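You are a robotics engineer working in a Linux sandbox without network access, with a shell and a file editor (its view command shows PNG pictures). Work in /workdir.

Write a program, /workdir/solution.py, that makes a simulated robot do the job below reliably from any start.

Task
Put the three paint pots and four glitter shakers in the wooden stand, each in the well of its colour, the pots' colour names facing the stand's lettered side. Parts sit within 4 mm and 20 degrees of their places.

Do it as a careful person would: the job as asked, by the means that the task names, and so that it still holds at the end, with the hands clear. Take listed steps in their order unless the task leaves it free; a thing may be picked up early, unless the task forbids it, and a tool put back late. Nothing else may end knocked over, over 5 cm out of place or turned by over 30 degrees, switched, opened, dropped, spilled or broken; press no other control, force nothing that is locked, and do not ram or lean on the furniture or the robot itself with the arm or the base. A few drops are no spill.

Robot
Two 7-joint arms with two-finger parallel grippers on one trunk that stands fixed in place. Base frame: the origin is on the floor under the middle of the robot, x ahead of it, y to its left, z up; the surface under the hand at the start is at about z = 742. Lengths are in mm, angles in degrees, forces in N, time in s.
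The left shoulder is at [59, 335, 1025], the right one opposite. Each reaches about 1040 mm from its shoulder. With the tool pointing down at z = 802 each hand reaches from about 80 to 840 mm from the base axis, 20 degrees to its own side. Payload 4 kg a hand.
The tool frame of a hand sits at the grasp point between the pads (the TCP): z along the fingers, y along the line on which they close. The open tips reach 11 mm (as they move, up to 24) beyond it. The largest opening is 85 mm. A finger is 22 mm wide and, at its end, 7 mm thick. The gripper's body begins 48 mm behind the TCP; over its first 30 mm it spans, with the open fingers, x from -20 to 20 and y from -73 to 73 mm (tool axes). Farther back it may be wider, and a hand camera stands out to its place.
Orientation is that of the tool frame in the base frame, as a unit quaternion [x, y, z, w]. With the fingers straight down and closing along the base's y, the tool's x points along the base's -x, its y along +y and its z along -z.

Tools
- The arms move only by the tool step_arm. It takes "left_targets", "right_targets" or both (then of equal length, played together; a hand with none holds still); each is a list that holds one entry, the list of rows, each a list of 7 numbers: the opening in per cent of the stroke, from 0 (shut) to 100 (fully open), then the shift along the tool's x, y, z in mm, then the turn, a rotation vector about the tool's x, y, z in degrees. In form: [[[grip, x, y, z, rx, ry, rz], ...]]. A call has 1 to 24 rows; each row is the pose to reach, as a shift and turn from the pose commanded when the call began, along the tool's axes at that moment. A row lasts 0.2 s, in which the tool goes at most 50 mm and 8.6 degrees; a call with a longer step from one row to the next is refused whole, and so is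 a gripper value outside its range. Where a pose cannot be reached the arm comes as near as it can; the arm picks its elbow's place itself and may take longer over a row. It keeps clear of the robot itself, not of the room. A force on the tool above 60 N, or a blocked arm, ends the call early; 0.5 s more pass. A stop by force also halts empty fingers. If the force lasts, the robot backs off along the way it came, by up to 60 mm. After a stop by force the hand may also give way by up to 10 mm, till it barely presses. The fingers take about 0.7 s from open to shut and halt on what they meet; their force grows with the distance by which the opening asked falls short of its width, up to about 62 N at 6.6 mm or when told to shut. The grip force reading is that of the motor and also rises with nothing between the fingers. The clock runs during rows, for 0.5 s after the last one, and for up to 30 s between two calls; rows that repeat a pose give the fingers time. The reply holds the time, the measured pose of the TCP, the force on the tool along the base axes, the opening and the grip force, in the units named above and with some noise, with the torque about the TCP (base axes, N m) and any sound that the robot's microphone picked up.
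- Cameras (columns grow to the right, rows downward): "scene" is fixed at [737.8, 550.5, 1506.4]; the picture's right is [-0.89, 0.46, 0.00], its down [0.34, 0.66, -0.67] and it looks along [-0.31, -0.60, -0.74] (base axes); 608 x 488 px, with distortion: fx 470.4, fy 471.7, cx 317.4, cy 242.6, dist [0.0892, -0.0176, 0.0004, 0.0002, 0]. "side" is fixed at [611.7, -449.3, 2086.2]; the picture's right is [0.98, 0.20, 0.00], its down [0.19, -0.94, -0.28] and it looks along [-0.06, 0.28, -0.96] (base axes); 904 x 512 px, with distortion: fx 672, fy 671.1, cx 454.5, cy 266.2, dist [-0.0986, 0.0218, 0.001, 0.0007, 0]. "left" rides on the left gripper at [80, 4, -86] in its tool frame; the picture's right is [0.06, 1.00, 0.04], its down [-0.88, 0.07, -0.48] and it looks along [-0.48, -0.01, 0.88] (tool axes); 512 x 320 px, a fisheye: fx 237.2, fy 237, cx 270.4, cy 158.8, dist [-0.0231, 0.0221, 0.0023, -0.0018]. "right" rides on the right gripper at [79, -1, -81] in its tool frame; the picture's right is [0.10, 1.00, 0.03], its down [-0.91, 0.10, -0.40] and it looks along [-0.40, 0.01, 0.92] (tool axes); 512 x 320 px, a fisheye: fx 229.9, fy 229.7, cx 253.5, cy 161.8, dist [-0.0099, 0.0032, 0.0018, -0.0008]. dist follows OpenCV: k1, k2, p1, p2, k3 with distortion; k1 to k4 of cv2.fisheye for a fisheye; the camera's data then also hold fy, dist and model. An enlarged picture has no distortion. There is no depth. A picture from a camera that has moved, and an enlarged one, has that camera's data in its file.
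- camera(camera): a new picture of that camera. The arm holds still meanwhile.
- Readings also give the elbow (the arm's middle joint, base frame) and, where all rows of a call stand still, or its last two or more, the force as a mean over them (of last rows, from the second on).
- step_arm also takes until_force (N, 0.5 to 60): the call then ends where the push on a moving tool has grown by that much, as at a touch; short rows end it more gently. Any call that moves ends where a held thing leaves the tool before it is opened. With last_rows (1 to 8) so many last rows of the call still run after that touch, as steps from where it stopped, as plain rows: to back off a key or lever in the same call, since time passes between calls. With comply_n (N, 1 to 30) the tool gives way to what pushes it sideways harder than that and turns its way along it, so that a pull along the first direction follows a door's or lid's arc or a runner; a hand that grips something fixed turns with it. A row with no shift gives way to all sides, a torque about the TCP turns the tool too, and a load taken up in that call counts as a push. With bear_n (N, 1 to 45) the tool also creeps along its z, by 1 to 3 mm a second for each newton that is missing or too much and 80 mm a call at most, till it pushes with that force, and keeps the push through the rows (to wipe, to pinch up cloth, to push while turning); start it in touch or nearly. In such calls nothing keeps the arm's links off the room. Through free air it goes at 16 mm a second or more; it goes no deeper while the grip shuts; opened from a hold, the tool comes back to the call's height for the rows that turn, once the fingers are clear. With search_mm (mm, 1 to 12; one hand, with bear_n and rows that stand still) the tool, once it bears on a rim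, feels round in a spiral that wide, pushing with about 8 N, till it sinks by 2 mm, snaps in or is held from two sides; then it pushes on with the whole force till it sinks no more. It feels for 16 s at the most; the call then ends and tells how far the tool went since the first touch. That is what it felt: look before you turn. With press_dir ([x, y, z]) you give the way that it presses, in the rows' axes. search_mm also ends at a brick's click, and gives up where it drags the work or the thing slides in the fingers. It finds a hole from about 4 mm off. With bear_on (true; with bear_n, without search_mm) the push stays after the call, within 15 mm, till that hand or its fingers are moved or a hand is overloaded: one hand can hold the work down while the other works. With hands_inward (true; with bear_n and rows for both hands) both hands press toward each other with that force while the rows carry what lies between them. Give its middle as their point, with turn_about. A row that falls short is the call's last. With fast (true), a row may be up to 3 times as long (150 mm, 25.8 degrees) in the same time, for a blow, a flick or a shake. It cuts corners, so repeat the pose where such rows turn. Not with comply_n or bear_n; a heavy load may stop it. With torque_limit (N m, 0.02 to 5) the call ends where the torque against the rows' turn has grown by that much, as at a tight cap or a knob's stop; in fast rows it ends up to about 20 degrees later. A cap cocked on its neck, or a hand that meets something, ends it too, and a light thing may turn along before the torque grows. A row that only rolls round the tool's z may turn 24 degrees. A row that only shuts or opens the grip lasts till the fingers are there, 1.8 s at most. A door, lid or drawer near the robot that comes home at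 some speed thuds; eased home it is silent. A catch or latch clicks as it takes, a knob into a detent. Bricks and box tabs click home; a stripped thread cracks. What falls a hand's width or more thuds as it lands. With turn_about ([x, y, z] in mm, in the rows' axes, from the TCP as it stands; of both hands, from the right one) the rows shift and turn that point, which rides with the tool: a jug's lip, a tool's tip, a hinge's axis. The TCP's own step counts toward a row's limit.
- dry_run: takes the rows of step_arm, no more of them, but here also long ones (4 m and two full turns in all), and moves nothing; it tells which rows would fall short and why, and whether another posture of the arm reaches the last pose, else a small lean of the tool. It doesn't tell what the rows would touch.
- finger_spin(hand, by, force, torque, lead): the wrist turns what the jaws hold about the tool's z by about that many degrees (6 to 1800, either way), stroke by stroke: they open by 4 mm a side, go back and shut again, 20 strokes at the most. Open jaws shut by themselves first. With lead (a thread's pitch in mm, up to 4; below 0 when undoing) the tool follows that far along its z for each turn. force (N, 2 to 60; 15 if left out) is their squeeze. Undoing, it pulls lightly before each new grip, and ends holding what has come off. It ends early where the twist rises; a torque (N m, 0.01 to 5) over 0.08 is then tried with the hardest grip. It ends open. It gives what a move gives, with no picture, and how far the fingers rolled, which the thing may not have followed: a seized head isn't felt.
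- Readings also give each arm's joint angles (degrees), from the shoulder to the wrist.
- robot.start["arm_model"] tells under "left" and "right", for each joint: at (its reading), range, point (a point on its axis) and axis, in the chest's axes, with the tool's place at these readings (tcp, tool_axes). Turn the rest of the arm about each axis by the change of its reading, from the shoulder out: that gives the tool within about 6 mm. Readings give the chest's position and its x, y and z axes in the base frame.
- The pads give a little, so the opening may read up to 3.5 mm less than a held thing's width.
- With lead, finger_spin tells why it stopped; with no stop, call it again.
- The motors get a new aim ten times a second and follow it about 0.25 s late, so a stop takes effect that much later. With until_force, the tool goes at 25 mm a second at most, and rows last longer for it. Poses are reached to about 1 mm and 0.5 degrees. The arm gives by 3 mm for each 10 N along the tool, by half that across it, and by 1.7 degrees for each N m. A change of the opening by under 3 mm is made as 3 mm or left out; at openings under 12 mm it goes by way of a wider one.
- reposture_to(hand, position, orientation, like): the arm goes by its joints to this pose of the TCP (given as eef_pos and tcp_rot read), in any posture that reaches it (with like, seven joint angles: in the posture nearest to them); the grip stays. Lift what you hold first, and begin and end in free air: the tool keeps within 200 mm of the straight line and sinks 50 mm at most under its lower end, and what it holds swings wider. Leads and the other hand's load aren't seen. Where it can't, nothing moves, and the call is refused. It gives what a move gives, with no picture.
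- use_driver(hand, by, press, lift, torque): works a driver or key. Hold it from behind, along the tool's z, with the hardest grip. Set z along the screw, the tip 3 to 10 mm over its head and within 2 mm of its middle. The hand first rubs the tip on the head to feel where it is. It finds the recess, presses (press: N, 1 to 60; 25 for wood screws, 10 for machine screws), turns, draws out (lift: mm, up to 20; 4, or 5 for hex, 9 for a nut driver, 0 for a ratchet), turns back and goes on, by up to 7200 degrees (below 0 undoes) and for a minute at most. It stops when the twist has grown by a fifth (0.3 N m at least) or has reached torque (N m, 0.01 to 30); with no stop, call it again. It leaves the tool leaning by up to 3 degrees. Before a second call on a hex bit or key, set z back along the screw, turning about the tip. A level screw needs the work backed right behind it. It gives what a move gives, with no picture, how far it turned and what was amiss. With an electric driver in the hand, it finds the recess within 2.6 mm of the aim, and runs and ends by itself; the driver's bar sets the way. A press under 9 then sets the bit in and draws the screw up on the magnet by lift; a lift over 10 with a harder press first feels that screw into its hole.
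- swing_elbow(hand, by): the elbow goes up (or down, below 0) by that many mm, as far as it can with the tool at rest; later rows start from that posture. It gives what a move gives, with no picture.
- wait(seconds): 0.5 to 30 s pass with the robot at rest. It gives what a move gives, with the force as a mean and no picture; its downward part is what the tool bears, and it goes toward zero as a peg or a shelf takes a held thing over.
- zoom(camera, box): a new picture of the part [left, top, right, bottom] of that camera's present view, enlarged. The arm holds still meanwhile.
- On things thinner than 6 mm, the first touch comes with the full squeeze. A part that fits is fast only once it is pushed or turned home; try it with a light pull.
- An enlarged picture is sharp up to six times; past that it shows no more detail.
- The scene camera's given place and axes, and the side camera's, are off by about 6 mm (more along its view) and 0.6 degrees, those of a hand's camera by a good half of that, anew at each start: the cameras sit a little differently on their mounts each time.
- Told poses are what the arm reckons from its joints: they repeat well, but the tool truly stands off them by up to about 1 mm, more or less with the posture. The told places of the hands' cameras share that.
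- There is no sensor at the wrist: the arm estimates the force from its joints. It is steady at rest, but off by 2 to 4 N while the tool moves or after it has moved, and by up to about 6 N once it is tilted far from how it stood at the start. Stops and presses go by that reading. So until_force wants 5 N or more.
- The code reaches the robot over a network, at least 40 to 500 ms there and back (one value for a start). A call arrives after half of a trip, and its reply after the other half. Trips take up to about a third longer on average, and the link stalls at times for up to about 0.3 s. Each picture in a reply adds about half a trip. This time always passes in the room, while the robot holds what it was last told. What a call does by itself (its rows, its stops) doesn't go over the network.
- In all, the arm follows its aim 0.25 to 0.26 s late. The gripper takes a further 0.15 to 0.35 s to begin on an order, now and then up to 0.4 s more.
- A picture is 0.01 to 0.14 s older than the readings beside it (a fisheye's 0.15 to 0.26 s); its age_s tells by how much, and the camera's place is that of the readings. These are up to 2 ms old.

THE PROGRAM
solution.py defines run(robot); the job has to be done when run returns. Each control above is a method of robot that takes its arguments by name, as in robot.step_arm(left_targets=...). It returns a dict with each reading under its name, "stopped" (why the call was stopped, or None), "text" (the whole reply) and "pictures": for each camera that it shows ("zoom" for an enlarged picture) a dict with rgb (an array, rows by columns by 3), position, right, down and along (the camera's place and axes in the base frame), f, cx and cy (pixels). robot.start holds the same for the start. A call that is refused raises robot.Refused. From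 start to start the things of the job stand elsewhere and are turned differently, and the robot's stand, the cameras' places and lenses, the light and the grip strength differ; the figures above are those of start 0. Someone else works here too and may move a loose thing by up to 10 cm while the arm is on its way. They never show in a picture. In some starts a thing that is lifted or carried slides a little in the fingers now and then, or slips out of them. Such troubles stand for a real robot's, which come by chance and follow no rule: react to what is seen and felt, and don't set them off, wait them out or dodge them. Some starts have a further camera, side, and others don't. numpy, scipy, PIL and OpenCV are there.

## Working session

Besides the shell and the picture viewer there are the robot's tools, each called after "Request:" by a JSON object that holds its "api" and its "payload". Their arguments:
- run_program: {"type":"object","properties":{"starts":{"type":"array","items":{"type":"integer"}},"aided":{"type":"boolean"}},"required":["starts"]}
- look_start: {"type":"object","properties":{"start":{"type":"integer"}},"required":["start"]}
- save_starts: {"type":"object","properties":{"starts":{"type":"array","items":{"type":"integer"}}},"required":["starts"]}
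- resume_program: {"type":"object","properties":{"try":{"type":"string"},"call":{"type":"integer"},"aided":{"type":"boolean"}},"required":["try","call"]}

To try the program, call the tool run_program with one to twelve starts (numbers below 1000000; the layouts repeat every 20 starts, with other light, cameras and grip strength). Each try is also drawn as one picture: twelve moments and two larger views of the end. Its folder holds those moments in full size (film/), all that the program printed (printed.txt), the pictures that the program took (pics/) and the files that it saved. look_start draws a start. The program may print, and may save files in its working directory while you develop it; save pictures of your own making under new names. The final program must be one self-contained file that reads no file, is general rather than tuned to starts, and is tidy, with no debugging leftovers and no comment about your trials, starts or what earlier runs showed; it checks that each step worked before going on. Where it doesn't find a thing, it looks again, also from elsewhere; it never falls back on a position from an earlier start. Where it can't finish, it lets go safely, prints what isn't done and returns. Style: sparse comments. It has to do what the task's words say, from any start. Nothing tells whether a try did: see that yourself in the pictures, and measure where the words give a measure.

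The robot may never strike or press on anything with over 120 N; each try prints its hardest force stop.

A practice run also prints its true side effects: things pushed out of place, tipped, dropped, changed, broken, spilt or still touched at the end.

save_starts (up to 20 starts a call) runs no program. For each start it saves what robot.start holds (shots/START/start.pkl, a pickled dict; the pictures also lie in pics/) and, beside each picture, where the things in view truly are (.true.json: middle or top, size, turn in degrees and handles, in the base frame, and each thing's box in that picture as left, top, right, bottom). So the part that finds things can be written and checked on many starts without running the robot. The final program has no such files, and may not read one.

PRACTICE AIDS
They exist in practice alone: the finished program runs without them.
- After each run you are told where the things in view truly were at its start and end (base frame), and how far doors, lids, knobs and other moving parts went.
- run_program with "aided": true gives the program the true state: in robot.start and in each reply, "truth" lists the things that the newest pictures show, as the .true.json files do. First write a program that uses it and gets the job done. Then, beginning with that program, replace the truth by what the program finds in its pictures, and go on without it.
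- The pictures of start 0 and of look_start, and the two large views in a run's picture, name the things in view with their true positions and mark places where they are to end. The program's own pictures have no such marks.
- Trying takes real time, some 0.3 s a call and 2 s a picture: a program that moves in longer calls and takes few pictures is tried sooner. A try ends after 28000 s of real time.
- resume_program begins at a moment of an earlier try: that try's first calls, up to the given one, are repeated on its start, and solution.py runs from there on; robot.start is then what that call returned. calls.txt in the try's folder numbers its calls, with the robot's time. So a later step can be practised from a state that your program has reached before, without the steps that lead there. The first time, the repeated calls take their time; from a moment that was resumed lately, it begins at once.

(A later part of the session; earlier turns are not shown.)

```bash
cd /workdir; cat dev/src/3_find.py dev/src/4_parts.py
```

```text
# ---------------------------------------------------------------- the stand

STAND_FITS = .33


@dataclass
class Stand:
    """The lettered side, with the low tier, lies toward the stand's own -y."""
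    x: float
    y: float
    yaw: float
    scale: float
    top: float
    stretch: float

    def z(self, height):
        return self.top + (height - TIERS[SHAKER][2]) * self.stretch

    def world(self, local):
        local = np.asarray(local, float)
        points = local @ spin([0., 0., self.yaw]).T * self.scale + [self.x, self.y, 0]
        points[..., 2] = self.z(local[..., 2])
        return points

    def seat(self, well):
        """Where the middle of a part's top is when the part sits in this well."""
        kind, x, y = WELLS[well]
        return self.world([x, y, kind.floor + kind.height])

    def heights(self, places, margin=0):
        x, y = np.moveaxis((places - [self.x, self.y]) @ spin([0., 0., self.yaw])[:2, :2] / self.scale, -1, 0)
        heights = np.zeros(x.shape)
        for y0, y1, height in TIERS.values():
            heights[(abs(x) < HALF_LENGTH + margin) & (y > y0 - margin) & (y < y1 + margin)] = self.z(height)
        return heights


def side_points(kind, stand, top, angles, heights):
    foot = top - UP * kind.height * stand.stretch
    return foot + heading(angles) * (kind.radius + .3) * stand.scale + heights[:, None, None] * stand.stretch * UP


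def without_parts(view, stand, tops):
    """The picture with the parts masked out that are in or over these wells."""
    view = copy(view)
    view.free = view.free.copy()
    for well, top in tops.items():
        kind = WELLS[well][0]
        outline = side_points(kind, stand, top, np.arange(0, 360, 6.), np.array([0, kind.height]))
        view.hide(np.maximum(outline, [-np.inf, -np.inf, stand.z(TIERS[kind][2])]))
    return view


def stand_outline():
    points, normals = [], []
    for kind, x, y in WELLS:
        ring = heading(np.linspace(0, 360, int(kind.rim), endpoint=False))
        points.append(ring * kind.rim + [x, y, TIERS[kind][2]])
        normals.append(ring)
    for y0, y1, z in TIERS.values():
        for x in (-HALF_LENGTH, HALF_LENGTH):
            points.append(np.linspace([x, y0 + 5, z], [x, y1 - 5, z], 10))
            normals.append(heading(np.zeros(10)))
    for y, z in (TIERS[POT][::2], TIERS[SHAKER][::2], TIERS[SHAKER][1:]):
        points.append(np.linspace([5 - HALF_LENGTH, y, z], [HALF_LENGTH - 5, y, z], 20))
        normals.append(heading(np.full(20, 90.)))
    return np.vstack(points), np.vstack(normals)


def fit_stand(views, stand, gaps, free=range(6), stiffness=0.):
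    points, normals = stand_outline()
    units, start = np.array([1, 1, .6, .012, 1.5, .05]), np.array(list(vars(stand).values()))

    def merit(x, gap):
        fit = edge_score(views, Stand(*x).world(points), normals @ spin([0., 0., x[2]]).T, gap)
        return fit - stiffness * length((x - start) / units)

    x, score = start, 0
    for gap in gaps:
        x, score = maximise(lambda u: merit(u, gap), x, np.diag(units)[list(free)] * gap / 2)
    return Stand(*x), score


def guess_stand(heights, filled):
    """Best match of the height map with the two tiers and with the parts in the filled wells."""
    coarse = heights[::2, ::2]
    offsets = lattice(*[np.arange(-38, 39) * 2 * CELL] * 2)
    levels = [z for z in np.arange(LOWEST + 70, HIGHEST - 140, 5) if (abs(coarse - z) < 5).sum() > 300]
    best = (-1, Stand(*CORNER, 0, 1, LOWEST, 1))
    for yaw in range(0, 360, 8):
        x, y = np.moveaxis(offsets @ spin([0., 0., yaw])[:2, :2], -1, 0)
        holes = [np.hypot(x - u, y - v) <= kind.rim - 5 for kind, u, v in WELLS]
        solid = ~np.any(holes, 0) & (abs(x) < HALF_LENGTH)
        low, high = (solid & (y > y0) & (y < y1) for y0, y1, _ in TIERS.values())
        around = ndimage.binary_dilation(high, iterations=7) & ~ndimage.binary_dilation(high, iterations=3)
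        layers = {TIERS[SHAKER][2]: high / high.sum() - around / around.sum(), TIERS[POT][2]: low / low.sum()}
        for well in filled:
            height = WELLS[well][0].floor + WELLS[well][0].height
            layers[height] = layers.get(height, 0) + holes[well] / holes[well].sum() / 3
        for top in levels:
            stand = Stand(0, 0, yaw, 1, top, 1)
            match = sum(cv2.filter2D(np.float32(abs(coarse - stand.z(h)) < 5), -1, layers[h]) for h in layers)
            if match.max() > best[0]:
                stand.x, stand.y = PLACES[::2, ::2][np.unravel_index(match.argmax(), match.shape)]
                best = match.max(), stand
    return best[1]


def find_stand(views, heights, last):
    """Looks for the stand where the last scene had it, then everywhere."""
    filled = last.seated() if last else []
    for everywhere in (False, True) if last else (True,):
        guess = guess_stand(heights, filled) if everywhere else last.stand
        if last:
            guess = replace(last.stand, x=guess.x, y=guess.y, yaw=guess.yaw)
        near = [without_parts(view, guess, {well: guess.seat(well) for well in filled})
                for view in views_of(views, guess.world([0, 0, 40]), 10)]
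        stand, score = fit_stand(near, guess, (6, 3, 1.5), range(3 if last else 6))
        if score > STAND_FITS:
            return stand
    raise Trouble('the stand was not found')


def well_colour(views, stand, well):
    kind, x, y = WELLS[well]
    rim = stand.world(heading(np.arange(0, 360, 10.)) * (kind.rim - 1.8) + [x, y, TIERS[kind][2]])
    return median_colour(v.sample(rim) for v in views_of(views, rim.mean(0), 4))


# ---------------------------------------------------------------- the parts

@dataclass
class Part:
    """top is the middle of the lid or cap, axis points from the foot to it, front is where a colour name faces."""
    kind: Kind
    top: np.ndarray
    colour: np.ndarray
    bands: np.ndarray
    axis: np.ndarray = field(default_factory=UP.copy)
    front: float = None


def top_score(views, kind, scale, centres, gap):
    """How well a lid's outline, or a cap's ring of seven holes, fits at these centres."""
    ring = heading(np.arange(0, 360, 6.))
    if kind is POT:
        return edge_score(views, centres[..., None, :] + ring * (kind.radius - .2) * scale, ring, gap, .15)
    radii = kind.radius / 2 * scale + np.array([-.5, 0, .5]) * gap
    total = 0
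    for view in views:
        grey = view.sample(centres[..., None, None, :] + ring[:, None] * radii[:, None])[0].mean((-2, -1))
        power = abs(np.fft.rfft(grey)) ** 2
        total = total + power[..., 7::7].sum(-1) / (power[..., 2:].sum(-1) + 2e-4 * power[..., 0] + 1)
    return total / len(views)


def fit_top(views, kind, scale, centre, spans):
    """Best place of an upright part's top within centre +- spans, and its score."""
    spans = np.array(spans, float)
    steps = lattice(*[np.linspace(-1, 1, 2 * int(length(s) / 1.5) + 3) for s in spans]).reshape(-1, len(spans))
    centres = centre + steps @ spans
    centre = centres[top_score(views, kind, scale, centres, 2.2).argmax()]
    return maximise(lambda c: top_score(views, kind, scale, c, 1.2), centre, unit(spans) * .6)


def part_colour(views, kind, stand, top):
    if kind is POT:
        lid = top + heading(np.arange(0, 360, 15.)) * np.array([8, 16, 22])[:, None, None]
        return median_colour(v.sample(lid) for v in views)
    slanted = [v for v in views if unit(v.position - top)[2] < .97] or views
    return median_colour(v.sample(side_points(kind, stand, top, bearing(v.position - top) + np.arange(-40, 41, 10.),
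                                              np.arange(12, 48, 3.))) for v in slanted)


def side_samples(view, kind, stand, middles, axes, gap=2.):
    """Log colours along the side of a part in any pose, and the contrast across its outline there."""
    across = unit(np.cross(axes, view.position - middles))[..., None, None, :]
    middles, axes = middles[..., None, None, :], axes[..., None, None, :]
    r = kind.radius * stand.scale
    u = np.array([-r - gap, gap - r, -r / 2, 0, r / 2, r - gap, r + gap])[:, None]
    spine = middles + axes * np.linspace(-.47, .47, 24)[:, None, None] * kind.height * stand.stretch
    colours, seen = view.sample(spine + across * u + np.cross(across, axes) * np.sqrt((r ** 2 - u ** 2).clip(0)))
    steps = (colours[..., (0, 6), :] - colours[..., (1, 5), :]) * seen[..., (0, 6), None]
    return np.log(colours[..., 2:5, :].mean(-2) + 20), contrast(steps @ HUE_WEIGHTS).mean((-2, -1))


def band_colours(views, kind, stand, top):
    slanted = sorted(views, key=lambda v: unit(v.position - top)[2])[:len(views) // 2 + 1]
    middle = top - UP * kind.height * stand.stretch / 2
    return np.median([side_samples(v, kind, stand, middle, UP)[0] for v in slanted], axis=0)


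def lid_shows(views, scale, top):
    ring = heading(np.arange(0, 360, 6.))
    steps = np.mean([edge_steps(v, top + ring * POT.radius * scale, ring, 3)[0] for v in views], 0)
    return np.percentile(steps @ unit(steps.mean(0)), 25) > 8


def top_guesses(heights, stand, kind):
    distance = length(lattice(*[np.arange(-24, 25) * CELL] * 2)) - kind.radius * stand.scale
    disc, around = distance < 2, (distance > 8) & (distance < 16)
    guesses = []
    for well in wells_for(kind):
        seat = stand.seat(well)
        if np.median(abs(heights - seat[2])[length(PLACES - seat[:2]) < kind.radius]) < 10:
            guesses.append((seat, 4))
    level = stand.z(kind.height)
    fill = cv2.filter2D(np.float32(abs(heights - level) < 8), -1, disc / disc.sum() - around / around.sum())
    fill[stand.heights(PLACES, margin=8) > 0] = 0
    while fill.max() > .2 and len(guesses) < 16:
        place = PLACES[np.unravel_index(fill.argmax(), GRID)]
        fill[length(PLACES - place) < 1.2 * kind.radius] = 0
        guesses.append((np.r_[place, level], 9))
    return guesses


def find_parts(views, heights, stand, colours):
    """Upright parts on the table or in the stand, by the well of their colour."""
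    parts = {}
    for kind in (POT, SHAKER):
        found, wells = [], wells_for(kind)
        for guess, span in top_guesses(heights, stand, kind):
            near = views_of(views, guess, 8)
            if not near or any(length(guess - part.top) < 1.5 * kind.radius for part in found):
                continue
            top, score = fit_top(near, kind, stand.scale, guess, np.diag([span, span, 4]))
            if lid_shows(near, stand.scale, top) if kind is POT else score > .35:
                looks = [of(views_of(views, top, 14), kind, stand, top) for of in (part_colour, band_colours)]
                found.append(Part(kind, top + UP * np.clip(guess[2] - top[2], -3, 3), *looks))
        gaps = np.array([[colour_gap(part.colour, colours[well]) for part in found] for well in wells])
        parts.update({wells[i]: found[j] for i, j in zip(*linear_sum_assignment(gaps))})
    return parts


def pose_score(views, part, stand, middles, axes, gap):
    """How well a part's outline and its bands of colour fit in these poses."""
    total = 0
    for view in views:
        bands, outline = side_samples(view, part.kind, stand, middles, axes, gap)
        d = bands - part.bands
        seen, known = (np.gradient(b, axis=-2).reshape(*b.shape[:-2], -1) for b in (bands, part.bands))
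        likeness = seen @ unit(known) / (length(seen) + .05)
        total = total + outline + .5 * likeness - 1.5 * length(d - .85 * d.mean((-2, -1), keepdims=True)).mean(-1)
    return total / len(views)


def fit_pose(views, part, stand, middle, axis, free=range(6)):
    x, steps = np.r_[middle, axis], np.diag([1, 1, 1, .04, .04, .04])[list(free)]
    for gap in (3, 1.5):
        x, score = maximise(lambda u: pose_score(views, part, stand, u[:3], unit(u[3:]), gap), x, steps * gap)
    axis = unit(x[3:])
    return replace(part, top=x[:3] + axis * part.kind.height * stand.stretch / 2, axis=axis, front=None), score


def search_pose(views, part, stand, surface):
    """The pose in which a known part fits best under one of these surface points, and its score."""
    near = views_of(views, surface.mean(0), 8)
    radius, half = part.kind.radius * stand.scale, part.kind.height * stand.stretch / 2
    guesses = []
    for tilt in np.radians(np.arange(0, 181, 22.5)):
        sin, cos = np.sin(tilt) + 1e-6, abs(np.cos(tilt)) + 1e-6
        z = np.maximum(surface[:, 2] - min(radius / sin, half / cos), stand.z(0) + radius * sin + half * cos)
        middles = np.c_[surface[:, :2], z]
        for axis in heading(np.linspace(0, 360, int(24 * sin) or 1, endpoint=False)) * sin + UP * np.cos(tilt):
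            scores = pose_score(near[::2], part, stand, middles, axis, 4)
            guesses.append((scores.max(), middles[scores.argmax()], axis))
    guesses.sort(key=lambda guess: -guess[0])
    return max((fit_pose(near, part, stand, *guess[1:]) for guess in guesses[:6]), key=lambda fit: fit[1])


def find_fallen(views, heights, stand, part, expected):
    """Looks for a known part in any pose where the heights are greater than expected; None if nothing fits."""
    blobs = ndimage.label(ndimage.binary_opening(heights > expected + 12, np.ones((5, 5))))[0][::2, ::2]
    surface = np.dstack([PLACES, heights])[::2, ::2]
    areas = np.bincount(blobs[blobs > 0], minlength=1)
    fits = [search_pose(views, part, stand, surface[blobs == i]) for i in np.argsort(-areas)[:4] if 15 < areas[i] < 2000]
    return max(fits + [(None, -9)], key=lambda fit: fit[1])
```

```bash
cd /workdir; cat dev/src/5_scene.py dev/src/6_plan.py dev/src/7_arms.py
```

```text
# ---------------------------------------------------------------- the pots' labels

LABEL_ANGLES, LABEL_ROWS = np.arange(0, 360, 2.), np.arange(6.5, 30)
# from and to angle (0 is the colour name), from and to height, darkness
LABEL_PRINT = [(-11, 11, 14, 19, .24), (-28, 28, 23, 26, .16), (-14, 14, 27, 31, .13), (-13, 13, 6, 10, .1),
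               (96, 154, 9, 19, .19), (-166, -80, 8, 29, .04)]
LABEL_BAND = (-62, 62, 11, 21, .38)


def label_pattern(colour):
    pattern = np.zeros((len(LABEL_ROWS), len(LABEL_ANGLES)))
    band_shows = colour.min() < 165
    for a0, a1, z0, z1, ink in [LABEL_BAND] * int(band_shows) + LABEL_PRINT:
        pattern[np.ix_((LABEL_ROWS >= z0) & (LABEL_ROWS <= z1), (LABEL_ANGLES - a0) % 360 <= a1 - a0)] = ink
    return pattern


def soften(strip):
    return ndimage.gaussian_filter(strip, (2.5, 1.5), mode=('nearest', 'wrap'))


def label_detail(stand, pot, eye, heights):
    """How well each spot of the label shows from this place."""
    points = side_points(POT, stand, pot.top, LABEL_ANGLES, LABEL_ROWS) + heading(LABEL_ANGLES) * 3
    ray = unit(eye - points)
    path = points[..., None, :] + ray[..., None, :] * np.arange(0, 220, 5)[:, None]
    clear = (heights[cells(path)] < path[..., 2]).all(-1)
    return clear * (((ray * heading(LABEL_ANGLES)).sum(-1) - .2).clip(0) / length(eye - points)) ** 2


def read_label(views, stand, pot, heights):
    """The colour name's bearing (an expected one is favoured), its lead over others, and how well each spot showed."""
    ink, weight = 0., np.full((len(LABEL_ROWS), len(LABEL_ANGLES)), 1e-12)
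    # a well's shadow deepens downward; a closing follows it, so that it is not taken for print
    erase_print = cv2.MORPH_CLOSE if stand.heights(pot.top[None, :2]).any() else cv2.MORPH_DILATE
    for view in views:
        top, score = fit_top([view], POT, stand.scale, pot.top, 3 * LEVEL)
        if score < .3:
            continue
        colours, seen = view.sample(side_points(POT, stand, top, LABEL_ANGLES, LABEL_ROWS))
        paper = cv2.morphologyEx(cv2.blur(colours, (3, 3)), erase_print, np.ones((17, 1)))
        w = seen * label_detail(stand, pot, view.position, heights) * min(view.f, 900) ** 2
        ink, weight = ink + w * (.98 - (colours / (paper + 1)).min(-1)).clip(0, .38), weight + w
    ink, weight = ink / weight, np.minimum(weight / .15, 1)
    pattern = label_pattern(pot.colour)
    misfit = 1 + np.array([(soften(weight * (ink - np.roll(pattern, shift, 1))) ** 2 / soften(weight)).sum()
                           for shift in range(len(LABEL_ANGLES))])
    if pot.front is not None:
        misfit *= 1 + .8 * np.minimum(abs(wrap(LABEL_ANGLES - pot.front)) / 45, 1) ** 3
    front = LABEL_ANGLES[misfit.argmin()]
    return front, misfit[abs(wrap(LABEL_ANGLES - front)) > 14].min() / misfit.min() - 1, weight


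# ---------------------------------------------------------------- the scene and its free space

class Scene:
    """The stand and the parts as exact shapes, everything else as measured heights."""

    def __init__(self, views, heights, stand, parts):
        self.views, self.stand, self.parts = views, stand, parts
        self.table = stand.z(0)
        known = np.maximum(self.shapes(PLACES, margin=10), self.table)
        others = np.where(heights < known + 12, 0, heights + 4).astype(np.float32)
        cross = cv2.getStructuringElement(cv2.MORPH_CROSS, (3, 3))
        others = cv2.dilate(cv2.erode(others, np.ones((3, 3))), cross)
        # stereo smears a shape into its surroundings: a real thing reaches beyond that fringe
        blobs, fringe = ndimage.label(others)[0], self.shapes(PLACES, margin=28)
        self.others = others * np.isin(blobs, blobs[others > (fringe > 0) * (np.maximum(fringe, stand.top) + 16)])

    def shapes(self, places, without=None, margin=0):
        heights = self.stand.heights(places, margin)
        for well, part in self.parts.items():
            if well != without:
                inside = length(places - part.top[:2]) < part.kind.radius * self.stand.scale + margin
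                heights = np.maximum(heights, inside * part.top[2])
        return heights

    def heights(self, places=PLACES, without=None):
        return np.maximum(self.others[cells(places)], self.shapes(places, without))

    def width(self, kind):
        return 2 * kind.radius * self.stand.scale

    def in_well(self, well):
        return well in self.parts and length((self.parts[well].top - self.stand.seat(well)) / [3.5, 3.5, 6]) < 1

    def seated(self):
        return [well for well in self.parts if self.in_well(well)]

    def turn_needed(self, well):
        return wrap(self.stand.yaw - 90 - self.parts[well].front)


# ---------------------------------------------------------------- planning

PITCHES, YAWS = np.array([0., -10, 10, -20, 20, -30]), np.arange(0, 360, 3.)
GRIP_AXES = np.array([[tool_axes(yaw, pitch) for yaw in YAWS] for pitch in PITCHES])
SLACK = 6


def shoulder(hand):
    return np.array([60., 330 * SIDE[hand], 1025])


def wrist(hand, poses):
    """The wrist's place as seen from the shoulder."""
    pitch = np.radians(poses[..., 4:])
    return poses[..., :3] - 309.5 * (heading(poses[..., 3]) * np.sin(pitch) - UP * np.cos(pitch)) - shoulder(hand)


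def reach_margin(hand, poses):
    """Above 0 where the joints stay within their ranges and the wrist clear of the trunk and the parked arm."""
    w = wrist(hand, poses)
    last_joint = 3 * (abs(wrap(poses[..., 3] - bearing(w))) - 25)
    other_shoulder = length(w[..., :2] + [0, 2 * shoulder(hand)[1]]) - 300
    return np.minimum.reduce([length(w[..., :2]) - 270, 720 - length(w), last_joint,
                              w[..., 0] - 170, 620 + w[..., 1] * SIDE[hand], other_shoulder])


def raised(pose, by):
    return pose + [0, 0, by, 0, 0]


def at_height(pose, z):
    return raised(pose, z - pose[2])


class Site:
    """All grasps of a part whose top is at one place, scored by hand, depth, pitch and yaw."""

    def __init__(self, scene, well, top):
        kind, self.top = WELLS[well][0], top
        grasps = lattice(np.array(kind.grips) * scene.stand.stretch, PITCHES, YAWS)
        pads = top - UP * (grasps[..., :1] - 16)
        tcp = pads - GRIP_AXES[..., 2] * (tip_depth(scene.width(kind)) - 16)
        self.poses = np.concatenate([tcp, grasps[..., :0:-1]], -1)

        half, hand = 190, hand_points(scene.width(kind) + SLACK)
        heights = scene.heights(top[:2] + lattice(*[np.arange(-half, half + 1)] * 2), without=well)
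        free = np.array([cv2.distanceTransform(np.uint8(heights < z), cv2.DIST_L2, 5).clip(0, 30)
                         for z in scene.table + np.arange(0, 220, 2)])
        self.room = np.zeros(grasps.shape[:3])
        for i in np.ndindex(self.room.shape):
            points = hand @ GRIP_AXES[i[1:]].T + tcp[i] - [*top[:2] - half - .5, scene.table + 3]
            x, y, z = points.clip(0, [2 * half, 2 * half, 219]).astype(int).T
            self.room[i] = free[z // 2, x, y].min() - .5

        margin = np.array([np.minimum(reach_margin(h, self.poses), reach_margin(h, raised(self.poses, 170)))
                           for h in HANDS])
        cost = (40 / (self.room + 1) + (grasps[..., 1] + 2) ** 2 / 150 + .5 * (grasps[0, ..., 0] - grasps[..., 0])
                + np.maximum(60 - margin, 0) / 30)
        self.scores = np.where((margin > 0) & (self.room > 1.4), -cost, -np.inf)

    def avoid(self, mishaps):
        """Marks down the hands and, more so, the grasps that have gone wrong here."""
        for hand, pose in mishaps:
            if length(self.top[:2] - pose[:2]) < 20:
                self.scores[HANDS.index(hand)] -= 2 + 8 * (length(wrap((self.poses - pose)[..., 3:])) < 25)
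        return self


@dataclass
class Move:
    hand: str
    pick: np.ndarray
    place: np.ndarray
    goal: np.ndarray
    room: float
    score: float


def scores_by_turn(start, goal):
    return np.array([start.scores + np.roll(goal.scores, -k, -1) - abs(wrap(turn)) / 200
                     for k, turn in enumerate(YAWS)])


def best_move(start, goal, scores):
    turn, hand, depth, pitch, yaw = np.unravel_index(scores.argmax(), scores.shape)
    return Move(HANDS[hand], start.poses[depth, pitch, yaw], goal.poses[depth, pitch, (yaw + turn) % len(YAWS)],
                goal.top, start.room[depth, pitch, yaw], scores.max())


def turn_scores(turns, wanted):
    if wanted is None:
        return np.zeros_like(turns)
    miss = abs(wrap(turns - wanted))
    return np.where(miss < 5, -.1 * miss ** 2, -np.inf)


def direct_move(start, seat, turn):
    return best_move(start, seat, (scores_by_turn(start, seat).T + turn_scores(YAWS, turn)).T)


def free_spots(scene, well, ground, count=6):
    """Roomy spots between places where things were seen to stand, as the glass top itself does not show."""
    room = cv2.distanceTransform(np.uint8(scene.heights(without=well) < scene.table), cv2.DIST_L2, 5) * CELL
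    stretch = np.max([length(PLACES - shoulder(hand)[:2]) for hand in HANDS], 0)
    merit = np.minimum(room, 90) - .1 * np.maximum(stretch - 620, 0)
    merit[(Delaunay(ground).find_simplex(PLACES) < 0) | (room < WELLS[well][0].radius + 12)] = -np.inf
    spots = []
    while len(spots) < count and np.isfinite(merit.max()):
        spots.append(PLACES[np.unravel_index(merit.argmax(), GRID)])
        merit[length(PLACES - spots[-1]) < 80] = -np.inf
    return spots


def relay_moves(scene, well, start, seat, turn, ground):
    """First legs of ways to the seat by a free spot, where the part is taken anew."""
    for spot in free_spots(scene, well, ground):
        stop = Site(scene, well, np.r_[spot, scene.stand.z(WELLS[well][0].height)])
        onward = scores_by_turn(stop, seat).max((1, 2, 3, 4))
        onward = (onward + turn_scores(YAWS[:, None] + YAWS, turn)).max(1)
        onward = ndimage.minimum_filter1d(onward, 3, mode='wrap') - 5
        yield best_move(start, stop, (scores_by_turn(start, stop).T + onward).T)


# ---------------------------------------------------------------- the arms

CAMERA = np.array([80., 0, -83])


def camera_pose(eye, yaw, pitch):
    return np.r_[eye - tool_axes(yaw, pitch) @ CAMERA, yaw, pitch]


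def turn_between(axes, other):
    return Rotation.from_matrix(axes.T @ other).as_rotvec(degrees=True)


def route(hand, start, goal, shares):
    """Poses along the straight line, bent where the wrist would pass close to the shoulder or out of reach."""
    poses = start + np.outer(shares, goal - start)
    w, ends = wrist(hand, poses), wrist(hand, np.array([start, goal]))
    least = np.interp(shares, [0, 1], np.minimum(length(ends[:, :2]), 420))
    most = np.sqrt(np.interp(shares, [0, 1], np.maximum(length(ends), 700)) ** 2 - w[:, 2] ** 2)
    poses[:, :2] += unit(w[:, :2]) * np.clip(length(w[:, :2]), least, most)[:, None] - w[:, :2]
    return poses


class Arms:
    def __init__(self, robot):
        self.robot, self.state = robot, robot.start
        self.opening = dict.fromkeys(HANDS, 85.)
        self.aim = {hand: (self.pose(hand)[:3], self.axes(hand)) for hand in HANDS}
        self.mounts = None

    def axes(self, hand):
        return Rotation.from_quat(self.state[hand + '_tcp_rot']).as_matrix()

    def pose(self, hand):
        _, y, z = self.axes(hand).T
        yaw = bearing(y) - 90
        return np.r_[self.state[hand + '_eef_pos'], yaw, np.degrees(np.arctan2(z @ heading(yaw), -z[2]))]

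    def width(self, hand):
        return self.state[hand + '_width']

    def joints(self, hand):
        return self.state[hand + '_joint angles']

    def miss(self, hand, goal):
        d = goal - self.pose(hand)
        return max(length(d[:3]), length(wrap(d[3:])))

    def unwound(self, hand, goal):
        """The same pose, with its yaw counted the way round that keeps the last joint in range."""
        now = self.pose(hand)
        swing = wrap(bearing(wrist(hand, goal)) - bearing(wrist(hand, now)))
        middle = now[3] + swing + SIDE[hand] * self.joints(hand)[6]
        return np.r_[goal[:3], middle + wrap(goal[3] - middle), goal[4]]

    def play(self, paths, **options):
        """Rows count from the commanded pose, which is not told; it is tracked here and drawn toward the readings."""
        targets, ends = {}, {}
        for hand, path in paths.items():
            place, axes = self.aim[hand]
            frames = [self.aim[hand] if pose is None else (pose[:3], tool_axes(*pose[3:])) for pose in path]
            rows = [[min(self.opening[hand] / .85, 100), *((p - place) @ axes), *turn_between(axes, a)] for p, a in frames]
            targets[hand + '_targets'], ends[hand] = [np.array(rows).tolist()], frames[-1]
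        self.state = self.robot.step_arm(**targets, **options)
        for hand, (place, axes) in ends.items():
            shift, turn = self.pose(hand)[:3] - place, turn_between(axes, self.axes(hand))
            gain = 1 if self.state['stopped'] else np.clip(max(length(shift) / 2.5, length(turn) / 1.5), .3, 1)
            self.aim[hand] = place + gain * shift, axes @ spin(gain * turn)
        return self.state['stopped']

    def move(self, goals, step=40):
        """Moves one or both hands through free air, easing in and out."""
        ends = {hand: (self.pose(hand), self.unwound(hand, np.array(goal, float))) for hand, goal in goals.items()}
        for count in itertools.count(1):
            speeds = np.minimum(np.minimum(np.arange(count), np.arange(count)[::-1]) + 1, 3)
            shares = np.r_[0, speeds.cumsum() / speeds.sum()]
            paths = {hand: route(hand, *ends[hand], shares) for hand in ends}
            steps = np.diff(list(paths.values()), axis=1)
            if length(steps[..., :3]).max() <= step and length(steps[..., 3:]).max() <= 7.5:
                break
        for first in range(1, count + 1, 24):
            stretch = {hand: path[first:first + 24] for hand, path in paths.items()}
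            if self.play(stretch):
                raise Trouble(f'a move was stopped: {self.state["stopped"]}')
            if any(self.miss(hand, poses[-1]) > 9 for hand, poses in stretch.items()):
                raise Trouble('an arm fell short of its pose')

    def settle(self, hand, goal):
        for _ in range(2):
            if self.miss(hand, goal) > .8:
                self.move({hand: goal}, step=10)

    def lower(self, hand, goal, step=10, force=8):
        """Lines up over the goal and goes straight down to it; True if it touched something on the way."""
        start = at_height(goal, self.pose(hand)[2])
        self.settle(hand, start)
        count = int(abs(goal[2] - start[2]) / step) + 1
        path = np.linspace(start, goal, count + 1)
        return any(self.play({hand: path[i:i + 24]}, until_force=force) for i in range(1, count + 1, 24))

    def rise(self, hand, z, step=30):
        if self.pose(hand)[2] < z - 2:
            self.move({hand: at_height(self.pose(hand), z)}, step)

    def grip(self, hand, opening):
        self.opening[hand] = opening
        self.play({hand: [None] * 2})

    def press(self, hand, **options):
        self.play({hand: [None] * 5}, bear_n=8, press_dir=(-UP @ self.axes(hand)).tolist(), **options)

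    def elbow_drifted(self, hand):
        return abs(self.joints(hand)[2]) > 35

    def park(self, hand):
        """Takes the hand up and aside, with the elbow straight up."""
        goal = np.array([470, 500 * SIDE[hand], 1060, 100 * SIDE[hand], 0.])
        with suppress(Trouble):
            self.rise(hand, 1000)
        if self.pose(hand)[2] < 940:
            raise Trouble(f'the {hand} hand could not be lifted')
        with suppress(Trouble):
            self.move({hand: goal})
        if self.elbow_drifted(hand) or self.miss(hand, goal) > 9:
            swing = bearing(wrist(hand, goal))
            self.state = self.robot.reposture_to(
                hand=hand, position=goal[:3].tolist(),
                orientation=Rotation.from_matrix(tool_axes(*goal[3:])).as_quat().tolist(),
                like=[-swing * SIDE[hand], 30, 0, 80, 0, 70, wrap(SIDE[hand] * (180 + swing - goal[3]))])
            self.aim[hand] = self.pose(hand)[:3], self.axes(hand)

    def look(self, hand, point, half):
        """An enlarged picture around this point; half is the tangent of half its field."""
        start = self.robot.start
        camera = start['pictures'][hand]
        as_at_start = Rotation.from_quat(start[hand + '_tcp_rot']).apply((point - self.pose(hand)[:3]) @ self.axes(hand))
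        ray = as_at_start + start[hand + '_eef_pos'] - camera['position']
        x, y, depth = (ray @ camera[axis] for axis in ('right', 'down', 'along'))
        spots = np.c_[x / depth + np.array([-half, 0, half]), np.full(3, y / depth + 1e-6)]
        angle = np.arctan(length(spots))
        bent = angle * np.polyval([*camera['dist'][::-1], 1], angle ** 2)
        u, v = (unit(spots) * bent[:, None] * [camera['f'], camera['fy']] + [camera['cx'], camera['cy']]).T
        rows, columns = camera['rgb'].shape[:2]
        v = int(np.clip(v.mean(), 9, rows - 9))
        box = [int(np.clip(u[0], 0, columns - 40)), v - 8, int(np.clip(u[2], 40, columns)), v + 8]
        picture = self.robot.zoom(camera=hand, box=box)['pictures']['zoom']
        view = View(picture, hand, self.pose(hand)[:3], self.axes(hand), self.width(hand))
        if self.mounts:
            view.correct(self.mounts[hand])
        return view
```

```bash
cd /workdir; cat dev/src/8_job.py; cat dev/hook.py dev/drop.py dev/ed.py
```

```text
# ---------------------------------------------------------------- the job

# camera x, y, yaw and pitch for the left hand; the right hand mirrors each row of three in reverse
SURVEY = [(390, 90, 70, 0), (385, 260, 50, -14), (390, 430, 75, -8), (565, 440, 250, 0), (565, 270, 280, 12),
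          (565, 100, 230, -15), (735, 100, 165, -20), (745, 270, 180, -12), (735, 440, 200, -20)]
SURVEY_HEIGHT = 1140
# the middle pot leaves the least room for the fingers, and shakers would stand in the way of all pots
ORDER = (0, 2, 1, 3, 4, 5, 6)
ROUNDS = 7
TURN_TOLERANCE = 11


class Job:
    def __init__(self, robot):
        self.arms, self.failures = Arms(robot), (Trouble, robot.Refused)
        self.scene = self.colours = self.working = self.hold = None
        self.ground, self.mishaps, self.attempted = [], [], []

    # ---- looking

    def survey(self, attempt):
        arms, pairs = self.arms, []
        self.withdraw()
        shift = heading(140. * attempt) * 18 * (attempt > 0)
        for i, left in enumerate(SURVEY):
            stations = {'left': np.array(left), 'right': np.array(SURVEY[i // 3 * 3 + 2 - i % 3]) * [1, -1, -1, 1]}
            pair = {hand: [] for hand in HANDS}
            for side in (-14, 14):
                eyes = {hand: np.r_[s[:2], SURVEY_HEIGHT] + shift + [side, side * (-1) ** i, 0] for hand, s in stations.items()}
                arms.move({hand: camera_pose(eyes[hand], *stations[hand][2:]) for hand in HANDS})
                for hand in HANDS:
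                    pair[hand].append(arms.look(hand, eyes[hand] + heading(1. * stations[hand][2]) * 20 - UP * 360, .88))
            pairs += pair.values()
        views = [view for pair in pairs for view in pair]
        arms.mounts = arms.mounts or calibrate(views)
        for view in views:
            view.correct(arms.mounts[view.hand])
        self.withdraw()
        heights = height_map(pairs)
        stand = find_stand(views, heights, self.scene)
        self.colours = self.colours or [well_colour(views, stand, well) for well in range(len(WELLS))]
        self.scene = Scene(views, heights, stand, find_parts(views, heights, stand, self.colours))
        self.ground += [part.top[:2] for part in self.scene.parts.values()] + [stand.seat(well)[:2] for well in ORDER]

    def spot(self, view, kind, top, spans):
        """Where a part's top is in a close picture; None if it is not within the spans."""
        view = copy(view)
        view.free = np.ones_like(view.free)
        top, score = fit_top([view], kind, self.scene.stand.scale, top, spans)
        return top if score > .42 else None

    def look_down(self):
        place, axes = self.arms.pose(self.working)[:3], self.arms.axes(self.working)
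        return self.arms.look(self.working, place + 45 * axes[:, 2], .9)

    def label_viewpoint(self, well, weight, heights):
        """The hand and pose that would show most of what is still unseen of a label."""
        pot, stand, best = self.scene.parts[well], self.scene.stand, (.03, None, None)
        yaws = stand.yaw + np.arange(45, 136, 15.) if self.scene.in_well(well) else np.arange(0, 360, 15.)
        for yaw, (distance, pitch) in itertools.product(yaws, ((215, 0), (215, 15), (150, -12))):
            eye = np.r_[pot.top[:2], self.travel_height() + 80 - 1.3 * pitch] - heading(yaw) * distance
            pose = camera_pose(eye, yaw, pitch)
            hands = [h for h in HANDS if reach_margin(h, pose) > 20]
            if hands and all(length(pose[:3] - bad[:3]) > 60 for _, bad in self.mishaps):
                hand = self.working if self.working in hands else max(hands, key=lambda h: reach_margin(h, pose))
                gain = (np.minimum(label_detail(stand, pot, eye, heights) * 2e6, 1) * (1 - weight)).mean()
                best = max(best, (gain * (1.5 if hand == self.working else 1), hand, pose), key=lambda option: option[0])
        return best[1:]

    def find_front(self, well, views):
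        """Looks at a pot from more sides until its label is read; False if it stays in doubt."""
        pot, stand, heights = self.scene.parts[well], self.scene.stand, self.scene.heights()
        looks, enough, views = (2, .5, []) if self.scene.in_well(well) else (4, 1.2, views)
        front, lead, weight = read_label(views, stand, pot, heights)
        for _ in range(looks):
            hand, pose = self.label_viewpoint(well, weight, heights) if lead < enough else (None, None)
            if not hand:
                break
            self.travel(hand, pose, 85)
            views = views + [self.arms.look(hand, pot.top - 25 * UP, .2)]
            front, lead, weight = read_label(views, stand, pot, heights)
        pot.front = front
        return lead > enough / 4

    def follow_stand(self, view, well, top):
        """Finds the stand again beside the part in work, whose top is given; returns the well's seat."""
        scene, old = self.scene, self.scene.stand
        seated = [w for w in scene.seated() if w != well]
        view = without_parts(view, old, {well: top, **{w: old.seat(w) for w in seated}})
        new, score = fit_stand([view], old, (4, 1.5), (0, 1, 2, 4), stiffness=.006)
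        if score < STAND_FITS or length(new.seat(well) - old.seat(well)) > 10:
            raise Trouble('the stand is not where it was')
        scene.stand = replace(old, **{k: .75 * getattr(new, k) + .25 * getattr(old, k) for k in ('x', 'y', 'yaw')})
        for w in seated:
            scene.parts[w].top = scene.stand.seat(w)
        return scene.stand.seat(well)

    # ---- moving

    def travel_height(self):
        return self.scene.table + 205

    def withdraw(self):
        for hand in sorted(HANDS, key=lambda h: h != self.working):
            self.arms.park(hand)
            self.arms.opening[hand] = 85
        self.working = None

    def travel(self, hand, pose, opening):
        if self.working not in (None, hand) or self.arms.elbow_drifted(hand):
            self.arms.park(self.working or hand)
        self.working, self.attempted = hand, [(hand, pose)]
        self.arms.rise(hand, self.travel_height())
        self.arms.opening[hand] = opening
        self.arms.move({hand: pose})

    def carry_height(self, well, start, goal, hang):
        """Lowest tool height at which the part, even after a slide, and the hand pass over everything."""
        heights = self.scene.heights(without=well)
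        track = np.ones(GRID, np.uint8)
        track[cells(route(self.working, start, self.arms.unwound(self.working, goal), np.linspace(0, 1, 100)))] = 0
        distance = cv2.distanceTransform(track, cv2.DIST_L2, 5) * CELL
        below = max(heights[distance < WELLS[well][0].radius + 25].max(), self.scene.table + 25)
        return max(below + hang + 35, heights[distance < 125].max() + 20)

    def take(self, well, move):
        """Grips a part where it stands; returns where its top is from the tool."""
        arms, hand, part = self.arms, move.hand, self.scene.parts[well]
        width, above = self.scene.width(part.kind), at_height(move.pick, self.travel_height())
        self.travel(hand, above, width + SLACK + np.clip(move.room - 3, 0, 10))
        self.attempted = [(hand, move.pick), (hand, move.place)]
        for gap, half in ((55, .3), (0, .5)):
            top = self.spot(arms.look(hand, part.top, half), part.kind, part.top, 7 * LEVEL)
            if top is None or length(top - part.top) > 7:
                raise Trouble(f'the {part.kind.name} is not where it was')
            if arms.lower(hand, raised(move.pick + np.r_[top - part.top, 0, 0], gap)):
                raise Trouble('the hand met something on its way down')
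        part.top = top
        hold = (top - arms.pose(hand)[:3]) @ arms.axes(hand) * [1, 0, 1]
        arms.grip(hand, 0)
        if not self.holds(part.kind):
            arms.grip(hand, width + SLACK)
            raise Trouble(f'the fingers did not close on the {part.kind.name}')
        return hold

    def holds(self, kind):
        return abs(self.arms.width(self.working) - self.scene.width(kind)) < 5.5

    def held_top(self):
        return self.arms.pose(self.working)[:3] + self.arms.axes(self.working) @ self.hold

    def check_hold(self, kind):
        """Looks whether the part is still held, and how far it has slid down; returns the picture."""
        if not self.holds(kind):
            raise Trouble(f'the {kind.name} slipped out')
        view, axes = self.look_down(), self.arms.axes(self.working)
        top = self.spot(view, kind, self.held_top() - 10 * UP, [16 * UP, 2.5 * axes[:, 1]])
        if top is not None:
            self.hold = self.hold + (top - self.held_top()) @ axes
        return view

    def carry(self, well, pose, goal):
        """Takes the held part over the goal and lowers it until it touches."""
        arms, hand, kind, stand = self.arms, self.working, WELLS[well][0], self.scene.stand
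        to_seat = length(goal - stand.seat(well)) < 8
        hang = kind.height * stand.stretch - (arms.axes(hand) @ self.hold)[2]
        height = self.carry_height(well, arms.pose(hand), pose, hang)
        arms.rise(hand, height, step=20)
        self.check_hold(kind)
        arms.move({hand: at_height(pose, height)}, step=30)
        for gap, step in ((TIERS[kind][2] - kind.floor + 16, 10), (-25, 3)):
            view = self.check_hold(kind)
            if to_seat:
                goal = self.follow_stand(view, well, self.held_top())
            if arms.lower(hand, np.r_[goal + gap * UP - tool_axes(*pose[3:]) @ self.hold, pose[3:]], step):
                return goal
        raise Trouble(f'the {kind.name} found nothing to stand on')

    def push_home(self, kind, goal):
        """Makes sure that the part is all the way down and not caught on its well's rim."""
        for remedy in ({}, {'search_mm': 4}, None):
            self.check_hold(kind)
            high = self.held_top()[2] - goal[2]
            if high < kind.floor / 3 + 4:
                return
            if remedy is None or high > TIERS[kind][2] - kind.floor + 8:
                break
            self.arms.press(self.working, **remedy)
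        raise Trouble(f'the {kind.name} did not go down')

    def set_back(self, well, move):
        """Returns a part that is still held to where it came from, or else sets it down on the spot."""
        arms, part = self.arms, self.scene.parts[well]
        try:
            if self.holds(part.kind):
                self.carry(well, move.pick, part.top)
        except self.failures:
            if self.holds(part.kind):
                arms.lower(move.hand, at_height(arms.pose(move.hand), self.scene.table))

    def transfer(self, well, move):
        arms, hand, part = self.arms, move.hand, self.scene.parts[well]
        width, to_seat = self.scene.width(part.kind), length(move.goal - self.scene.stand.seat(well)) < 8
        self.hold = self.take(well, move)
        try:
            goal = self.carry(well, move.place, move.goal)
            self.push_home(part.kind, goal)
        except self.failures:
            self.set_back(well, move)
            raise
        finally:
            arms.grip(hand, width + SLACK)
        arms.rise(hand, arms.pose(hand)[2] + 60, step=15)
        view = self.look_down()
        top = self.spot(view, part.kind, goal, 9 * LEVEL)
        if top is None or to_seat and length(top - self.follow_stand(view, well, top)) > 3.4:
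            raise Trouble(f'the {part.kind.name} does not stand where it was put')
        part.top = top

    # ---- the order of work

    def is_done(self, well):
        scene = self.scene
        return scene.in_well(well) and (WELLS[well][0] is SHAKER or scene.parts[well].front is not None
                                        and abs(scene.turn_needed(well)) < TURN_TOLERANCE)

    def put_away(self, well):
        scene, part = self.scene, self.scene.parts[well]
        views = views_of(scene.views, part.top, 16)
        for leg in range(5):
            sure = part.kind is SHAKER or self.find_front(well, views)
            if self.is_done(well) or leg == 4:
                return
            start, seat = (Site(scene, well, top).avoid(self.mishaps) for top in (part.top, scene.stand.seat(well)))
            turn = scene.turn_needed(well) if part.kind is POT else None
            moves = [direct_move(start, seat, turn)] if sure or leg % 2 else []
            if not moves or moves[0].score <= (-np.inf if leg else -20):
                moves += relay_moves(scene, well, start, seat, turn, self.ground)
            move = max(moves, key=lambda m: m.score, default=None)
            if not move or not np.isfinite(move.score):
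                return
            self.transfer(well, move)
            views = []
            if part.kind is POT:
                part.front = part.front + move.place[3] - move.pick[3] if sure else None

    def check_stand(self):
        """A last look at all the parts in their wells."""
        scene, middle = self.scene, self.scene.stand.world([0, 0, 80])
        poses = [np.r_[middle[:2], scene.table + 255, scene.stand.yaw + turn, 0] for turn in (60, 90, 120, 240, 270, 300)]
        hand, pose = max(itertools.product(HANDS, poses),
                         key=lambda option: min(reach_margin(*option), 60) + 20 * (option[0] == self.working))
        self.travel(hand, pose, 85)
        view = self.arms.look(hand, middle, .55)
        for well in scene.seated():
            top = self.spot(view, WELLS[well][0], scene.stand.seat(well), 6 * LEVEL)
            if top is None or length(top - scene.stand.seat(well)) > 4:
                raise Trouble(f'a {scene.parts.pop(well).kind.name} is no longer in its place')

    def undone(self):
        return [well for well in ORDER if not (self.scene and self.is_done(well))]

    def run(self):
        for attempt in range(ROUNDS):
            try:
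                self.survey(attempt)
                for well in ORDER:
                    if well in self.scene.parts:
                        self.put_away(well)
                if not self.undone():
                    self.check_stand()
                    break
            except self.failures as reason:
                print(f'Looking again: {reason}')
                self.mishaps, self.attempted = self.mishaps + self.attempted, []
        with suppress(*self.failures):
            self.withdraw()
        for well in self.undone():
            kind = WELLS[well][0]
            print(f'Not done: the {kind.name} for well {wells_for(kind).index(well) + 1} from the left of its row.')


def run(robot):
    Job(robot).run()


# ======== development hook
import sys, pickle, time, traceback
np.set_printoptions(suppress=True, linewidth=220, precision=1)
_T = {}; _D = {'pics': []}; _LOG = []; _TAG = ['', None]
def _log(*a): _LOG.append(' '.join(f'{x:.2f}' if isinstance(x, (float, np.floating)) else str(x) for x in a))
def _items(): return {n: t for n, t in _T.items() if n.startswith('pot of') or n.endswith('shaker')}
def _near(top):
    I = _items()
    if not I or top is None: return None, None, None
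    n = min(I, key=lambda n: length(top[:2] - I[n]['centre'][:2])); t = I[n]
    return n, top - np.r_[t['centre'][:2], t['foot_top_z'][1] + 3 * ('pot' in n)], t
def _wrap(owner, name, after, before=None):
    f = owner[name] if isinstance(owner, dict) else getattr(owner, name)
    def g(*a, **k):
        if before: before(*a, **k)
        r = f(*a, **k)
        if after: after(r, *a, **k)
        return r
    owner.__setitem__(name, g) if isinstance(owner, dict) else setattr(owner, name, g)
def _play(r, s, rows, **k):
    for h in rows: _log('   ', sys._getframe(2).f_code.co_name, h[0], len(rows[h]), s.pose(h), np.round(s.joints(h)).astype(int), np.array(s.state[h + '_force']), s.width(h), s.state['time_s'], r or '')
    if 'bear_n' in k or (r and 'until_force' not in k): _log('EVENT', ' | '.join(l for l in s.state['text'].split('\n') if not l.startswith(('left_', 'right_', 'chest'))))
_wrap(Arms, 'play', _play)
def _look(v, s, hand, point, half):
    p = _D['pics'][-1]; p.update(hand=hand, tcp=s.state[hand + '_eef_pos'], rot=s.state[hand + '_tcp_rot'], width=s.width(hand), tag=sys._getframe(2).f_code.co_name, name=_TAG[1], t=s.state['time_s'])
_wrap(Arms, 'look', _look)
def _fit(r, views, *a):
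    if sys._getframe(2).f_code.co_name == 'spot': _log('  SPOT', sys._getframe(3).f_code.co_name, len(_D['pics']) - 1, r[0], r[1], *_near(r[0])[:2])
_wrap(globals(), 'fit_top', _fit)
def _stand(r, *a, **k):
    t = _T.get('paint stand'); s = r[0]
    _log('  STAND', len(_D['pics']) - 1, np.array(list(vars(s).values())) * [1, 1, 1, 100, 1, 100], r[1], t and np.array([s.x - t['centre'][0], s.y - t['centre'][1], wrap(s.yaw - t['yaw']), s.top - t['foot_top_z'][1]]))
_wrap(globals(), 'fit_stand', _stand)
_wrap(globals(), 'find_parts', lambda r, v, h, s, c: [_log('  PART', w, p.top, p.colour, colour_gap(p.colour, c[w]), *_near(p.top)[:2]) for w, p in sorted(r.items())])
def _label(r, views, stand, pot, h):
    t = _near(pot.top)[2]; _log('  LABEL', len(views), r[0], r[1], r[2].mean(), 'need', wrap(stand.yaw - 90 - r[0]), 'err', t and wrap(r[0] - t['yaw'] + 90))
_wrap(globals(), 'read_label', _label)
def _tr(s, well, m): _TAG[1] = _near(s.scene.parts[well].top)[0]; _log('MOVE', well, _TAG[1], m.hand, m.pick, m.place, m.room, m.score)
_wrap(Job, 'transfer', None, _tr)
_wrap(Job, 'check_hold', lambda r, s, k: _log('  HOLD', k.name, s.hold, s.arms.width(s.working)))
_wrap(Job, 'take', lambda r, s, w, m: _log('  TOOK', r))
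class _Robot:
    def __init__(s, r): s.r = r; s.see(r.start)
    def __getattr__(s, n): return getattr(s.r, n)
    def see(s, o):
        for t in o.get('truth') or []:
            n = t['name']
            if n in _T and 'cap' not in n and 'lid' not in n and n != _TAG[1] and length(np.array(t['centre']) - _T[n]['centre']) > 5: _log('EVENT moved', n, _T[n]['centre'], t['centre'])
            _T[n] = t
    def zoom(s, **k):
        o = s.r.zoom(**k); s.see(o); p = {a: b for a, b in o['pictures']['zoom'].items() if a != 'rgb'}; p['truth'] = o.get('truth'); _D['pics'].append(p); return o
    def reposture_to(s, **k):
        o = s.r.reposture_to(**k); _log('    reposture', k['hand'], o[k['hand'] + '_joint angles'], o['stopped']); return o
_print = print
def print(*a): _log('EVENT print', *a); _print(*a)
def run(robot):
    job = Job(_Robot(robot)); t = time.time()
    try: job.run()
    except Exception: _log('EVENT', traceback.format_exc()); raise
    finally:
        _log('END', job.arms.state['time_s'], time.time() - t, [(w, _near(p.top)[0]) for w, p in sorted(job.scene.parts.items())] if job.scene else '')
        open('log.txt', 'w').write('\n'.join(_LOG) + '\n'); pickle.dump(_D, open('d.pkl', 'wb'))


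# ======== drop test
_rng = np.random.default_rng(); _DROP = [None]
def _step(s, **k):
    for h in HANDS:
        rows = k.get(h + '_targets', [[]])[0]
        if _DROP[0] is not None and len(rows) > 2 and rows[0][0] == 0:
            for r in rows[_DROP[0]:]: r[0] = 100
            if _DROP[0] < len(rows):
                _DROP[0] = None
            else: _DROP[0] -= len(rows)
    return s.r.step_arm(**k)
_Robot.step_arm = _step
def _run(self):
    self.survey(0); pots = _rng.random() < .6
    for well in ORDER:
        _DROP[0] = int(_rng.integers(6, 26)) if well > 2 or pots else None
        _log('EVENT drop', well, _DROP[0])
        try: self.put_away(well)
        except self.failures as e: _log('EVENT', e)
    self.survey(1)
Job.run = _run
def sub(f,*pairs):
    f='/workdir/dev/'+f; s=open(f).read()
    for a,b in zip(pairs[::2],pairs[1::2]):
        if isinstance(a,tuple):
            i=s.index(a[0]); j=s.index(a[1],i) if a[1] else len(s); s=s[:i]+b+s[j:]
        else:
            assert s.count(a)==1,(f,a,s.count(a)); s=s.replace(a,b)
    open(f,'w').write(s)
```

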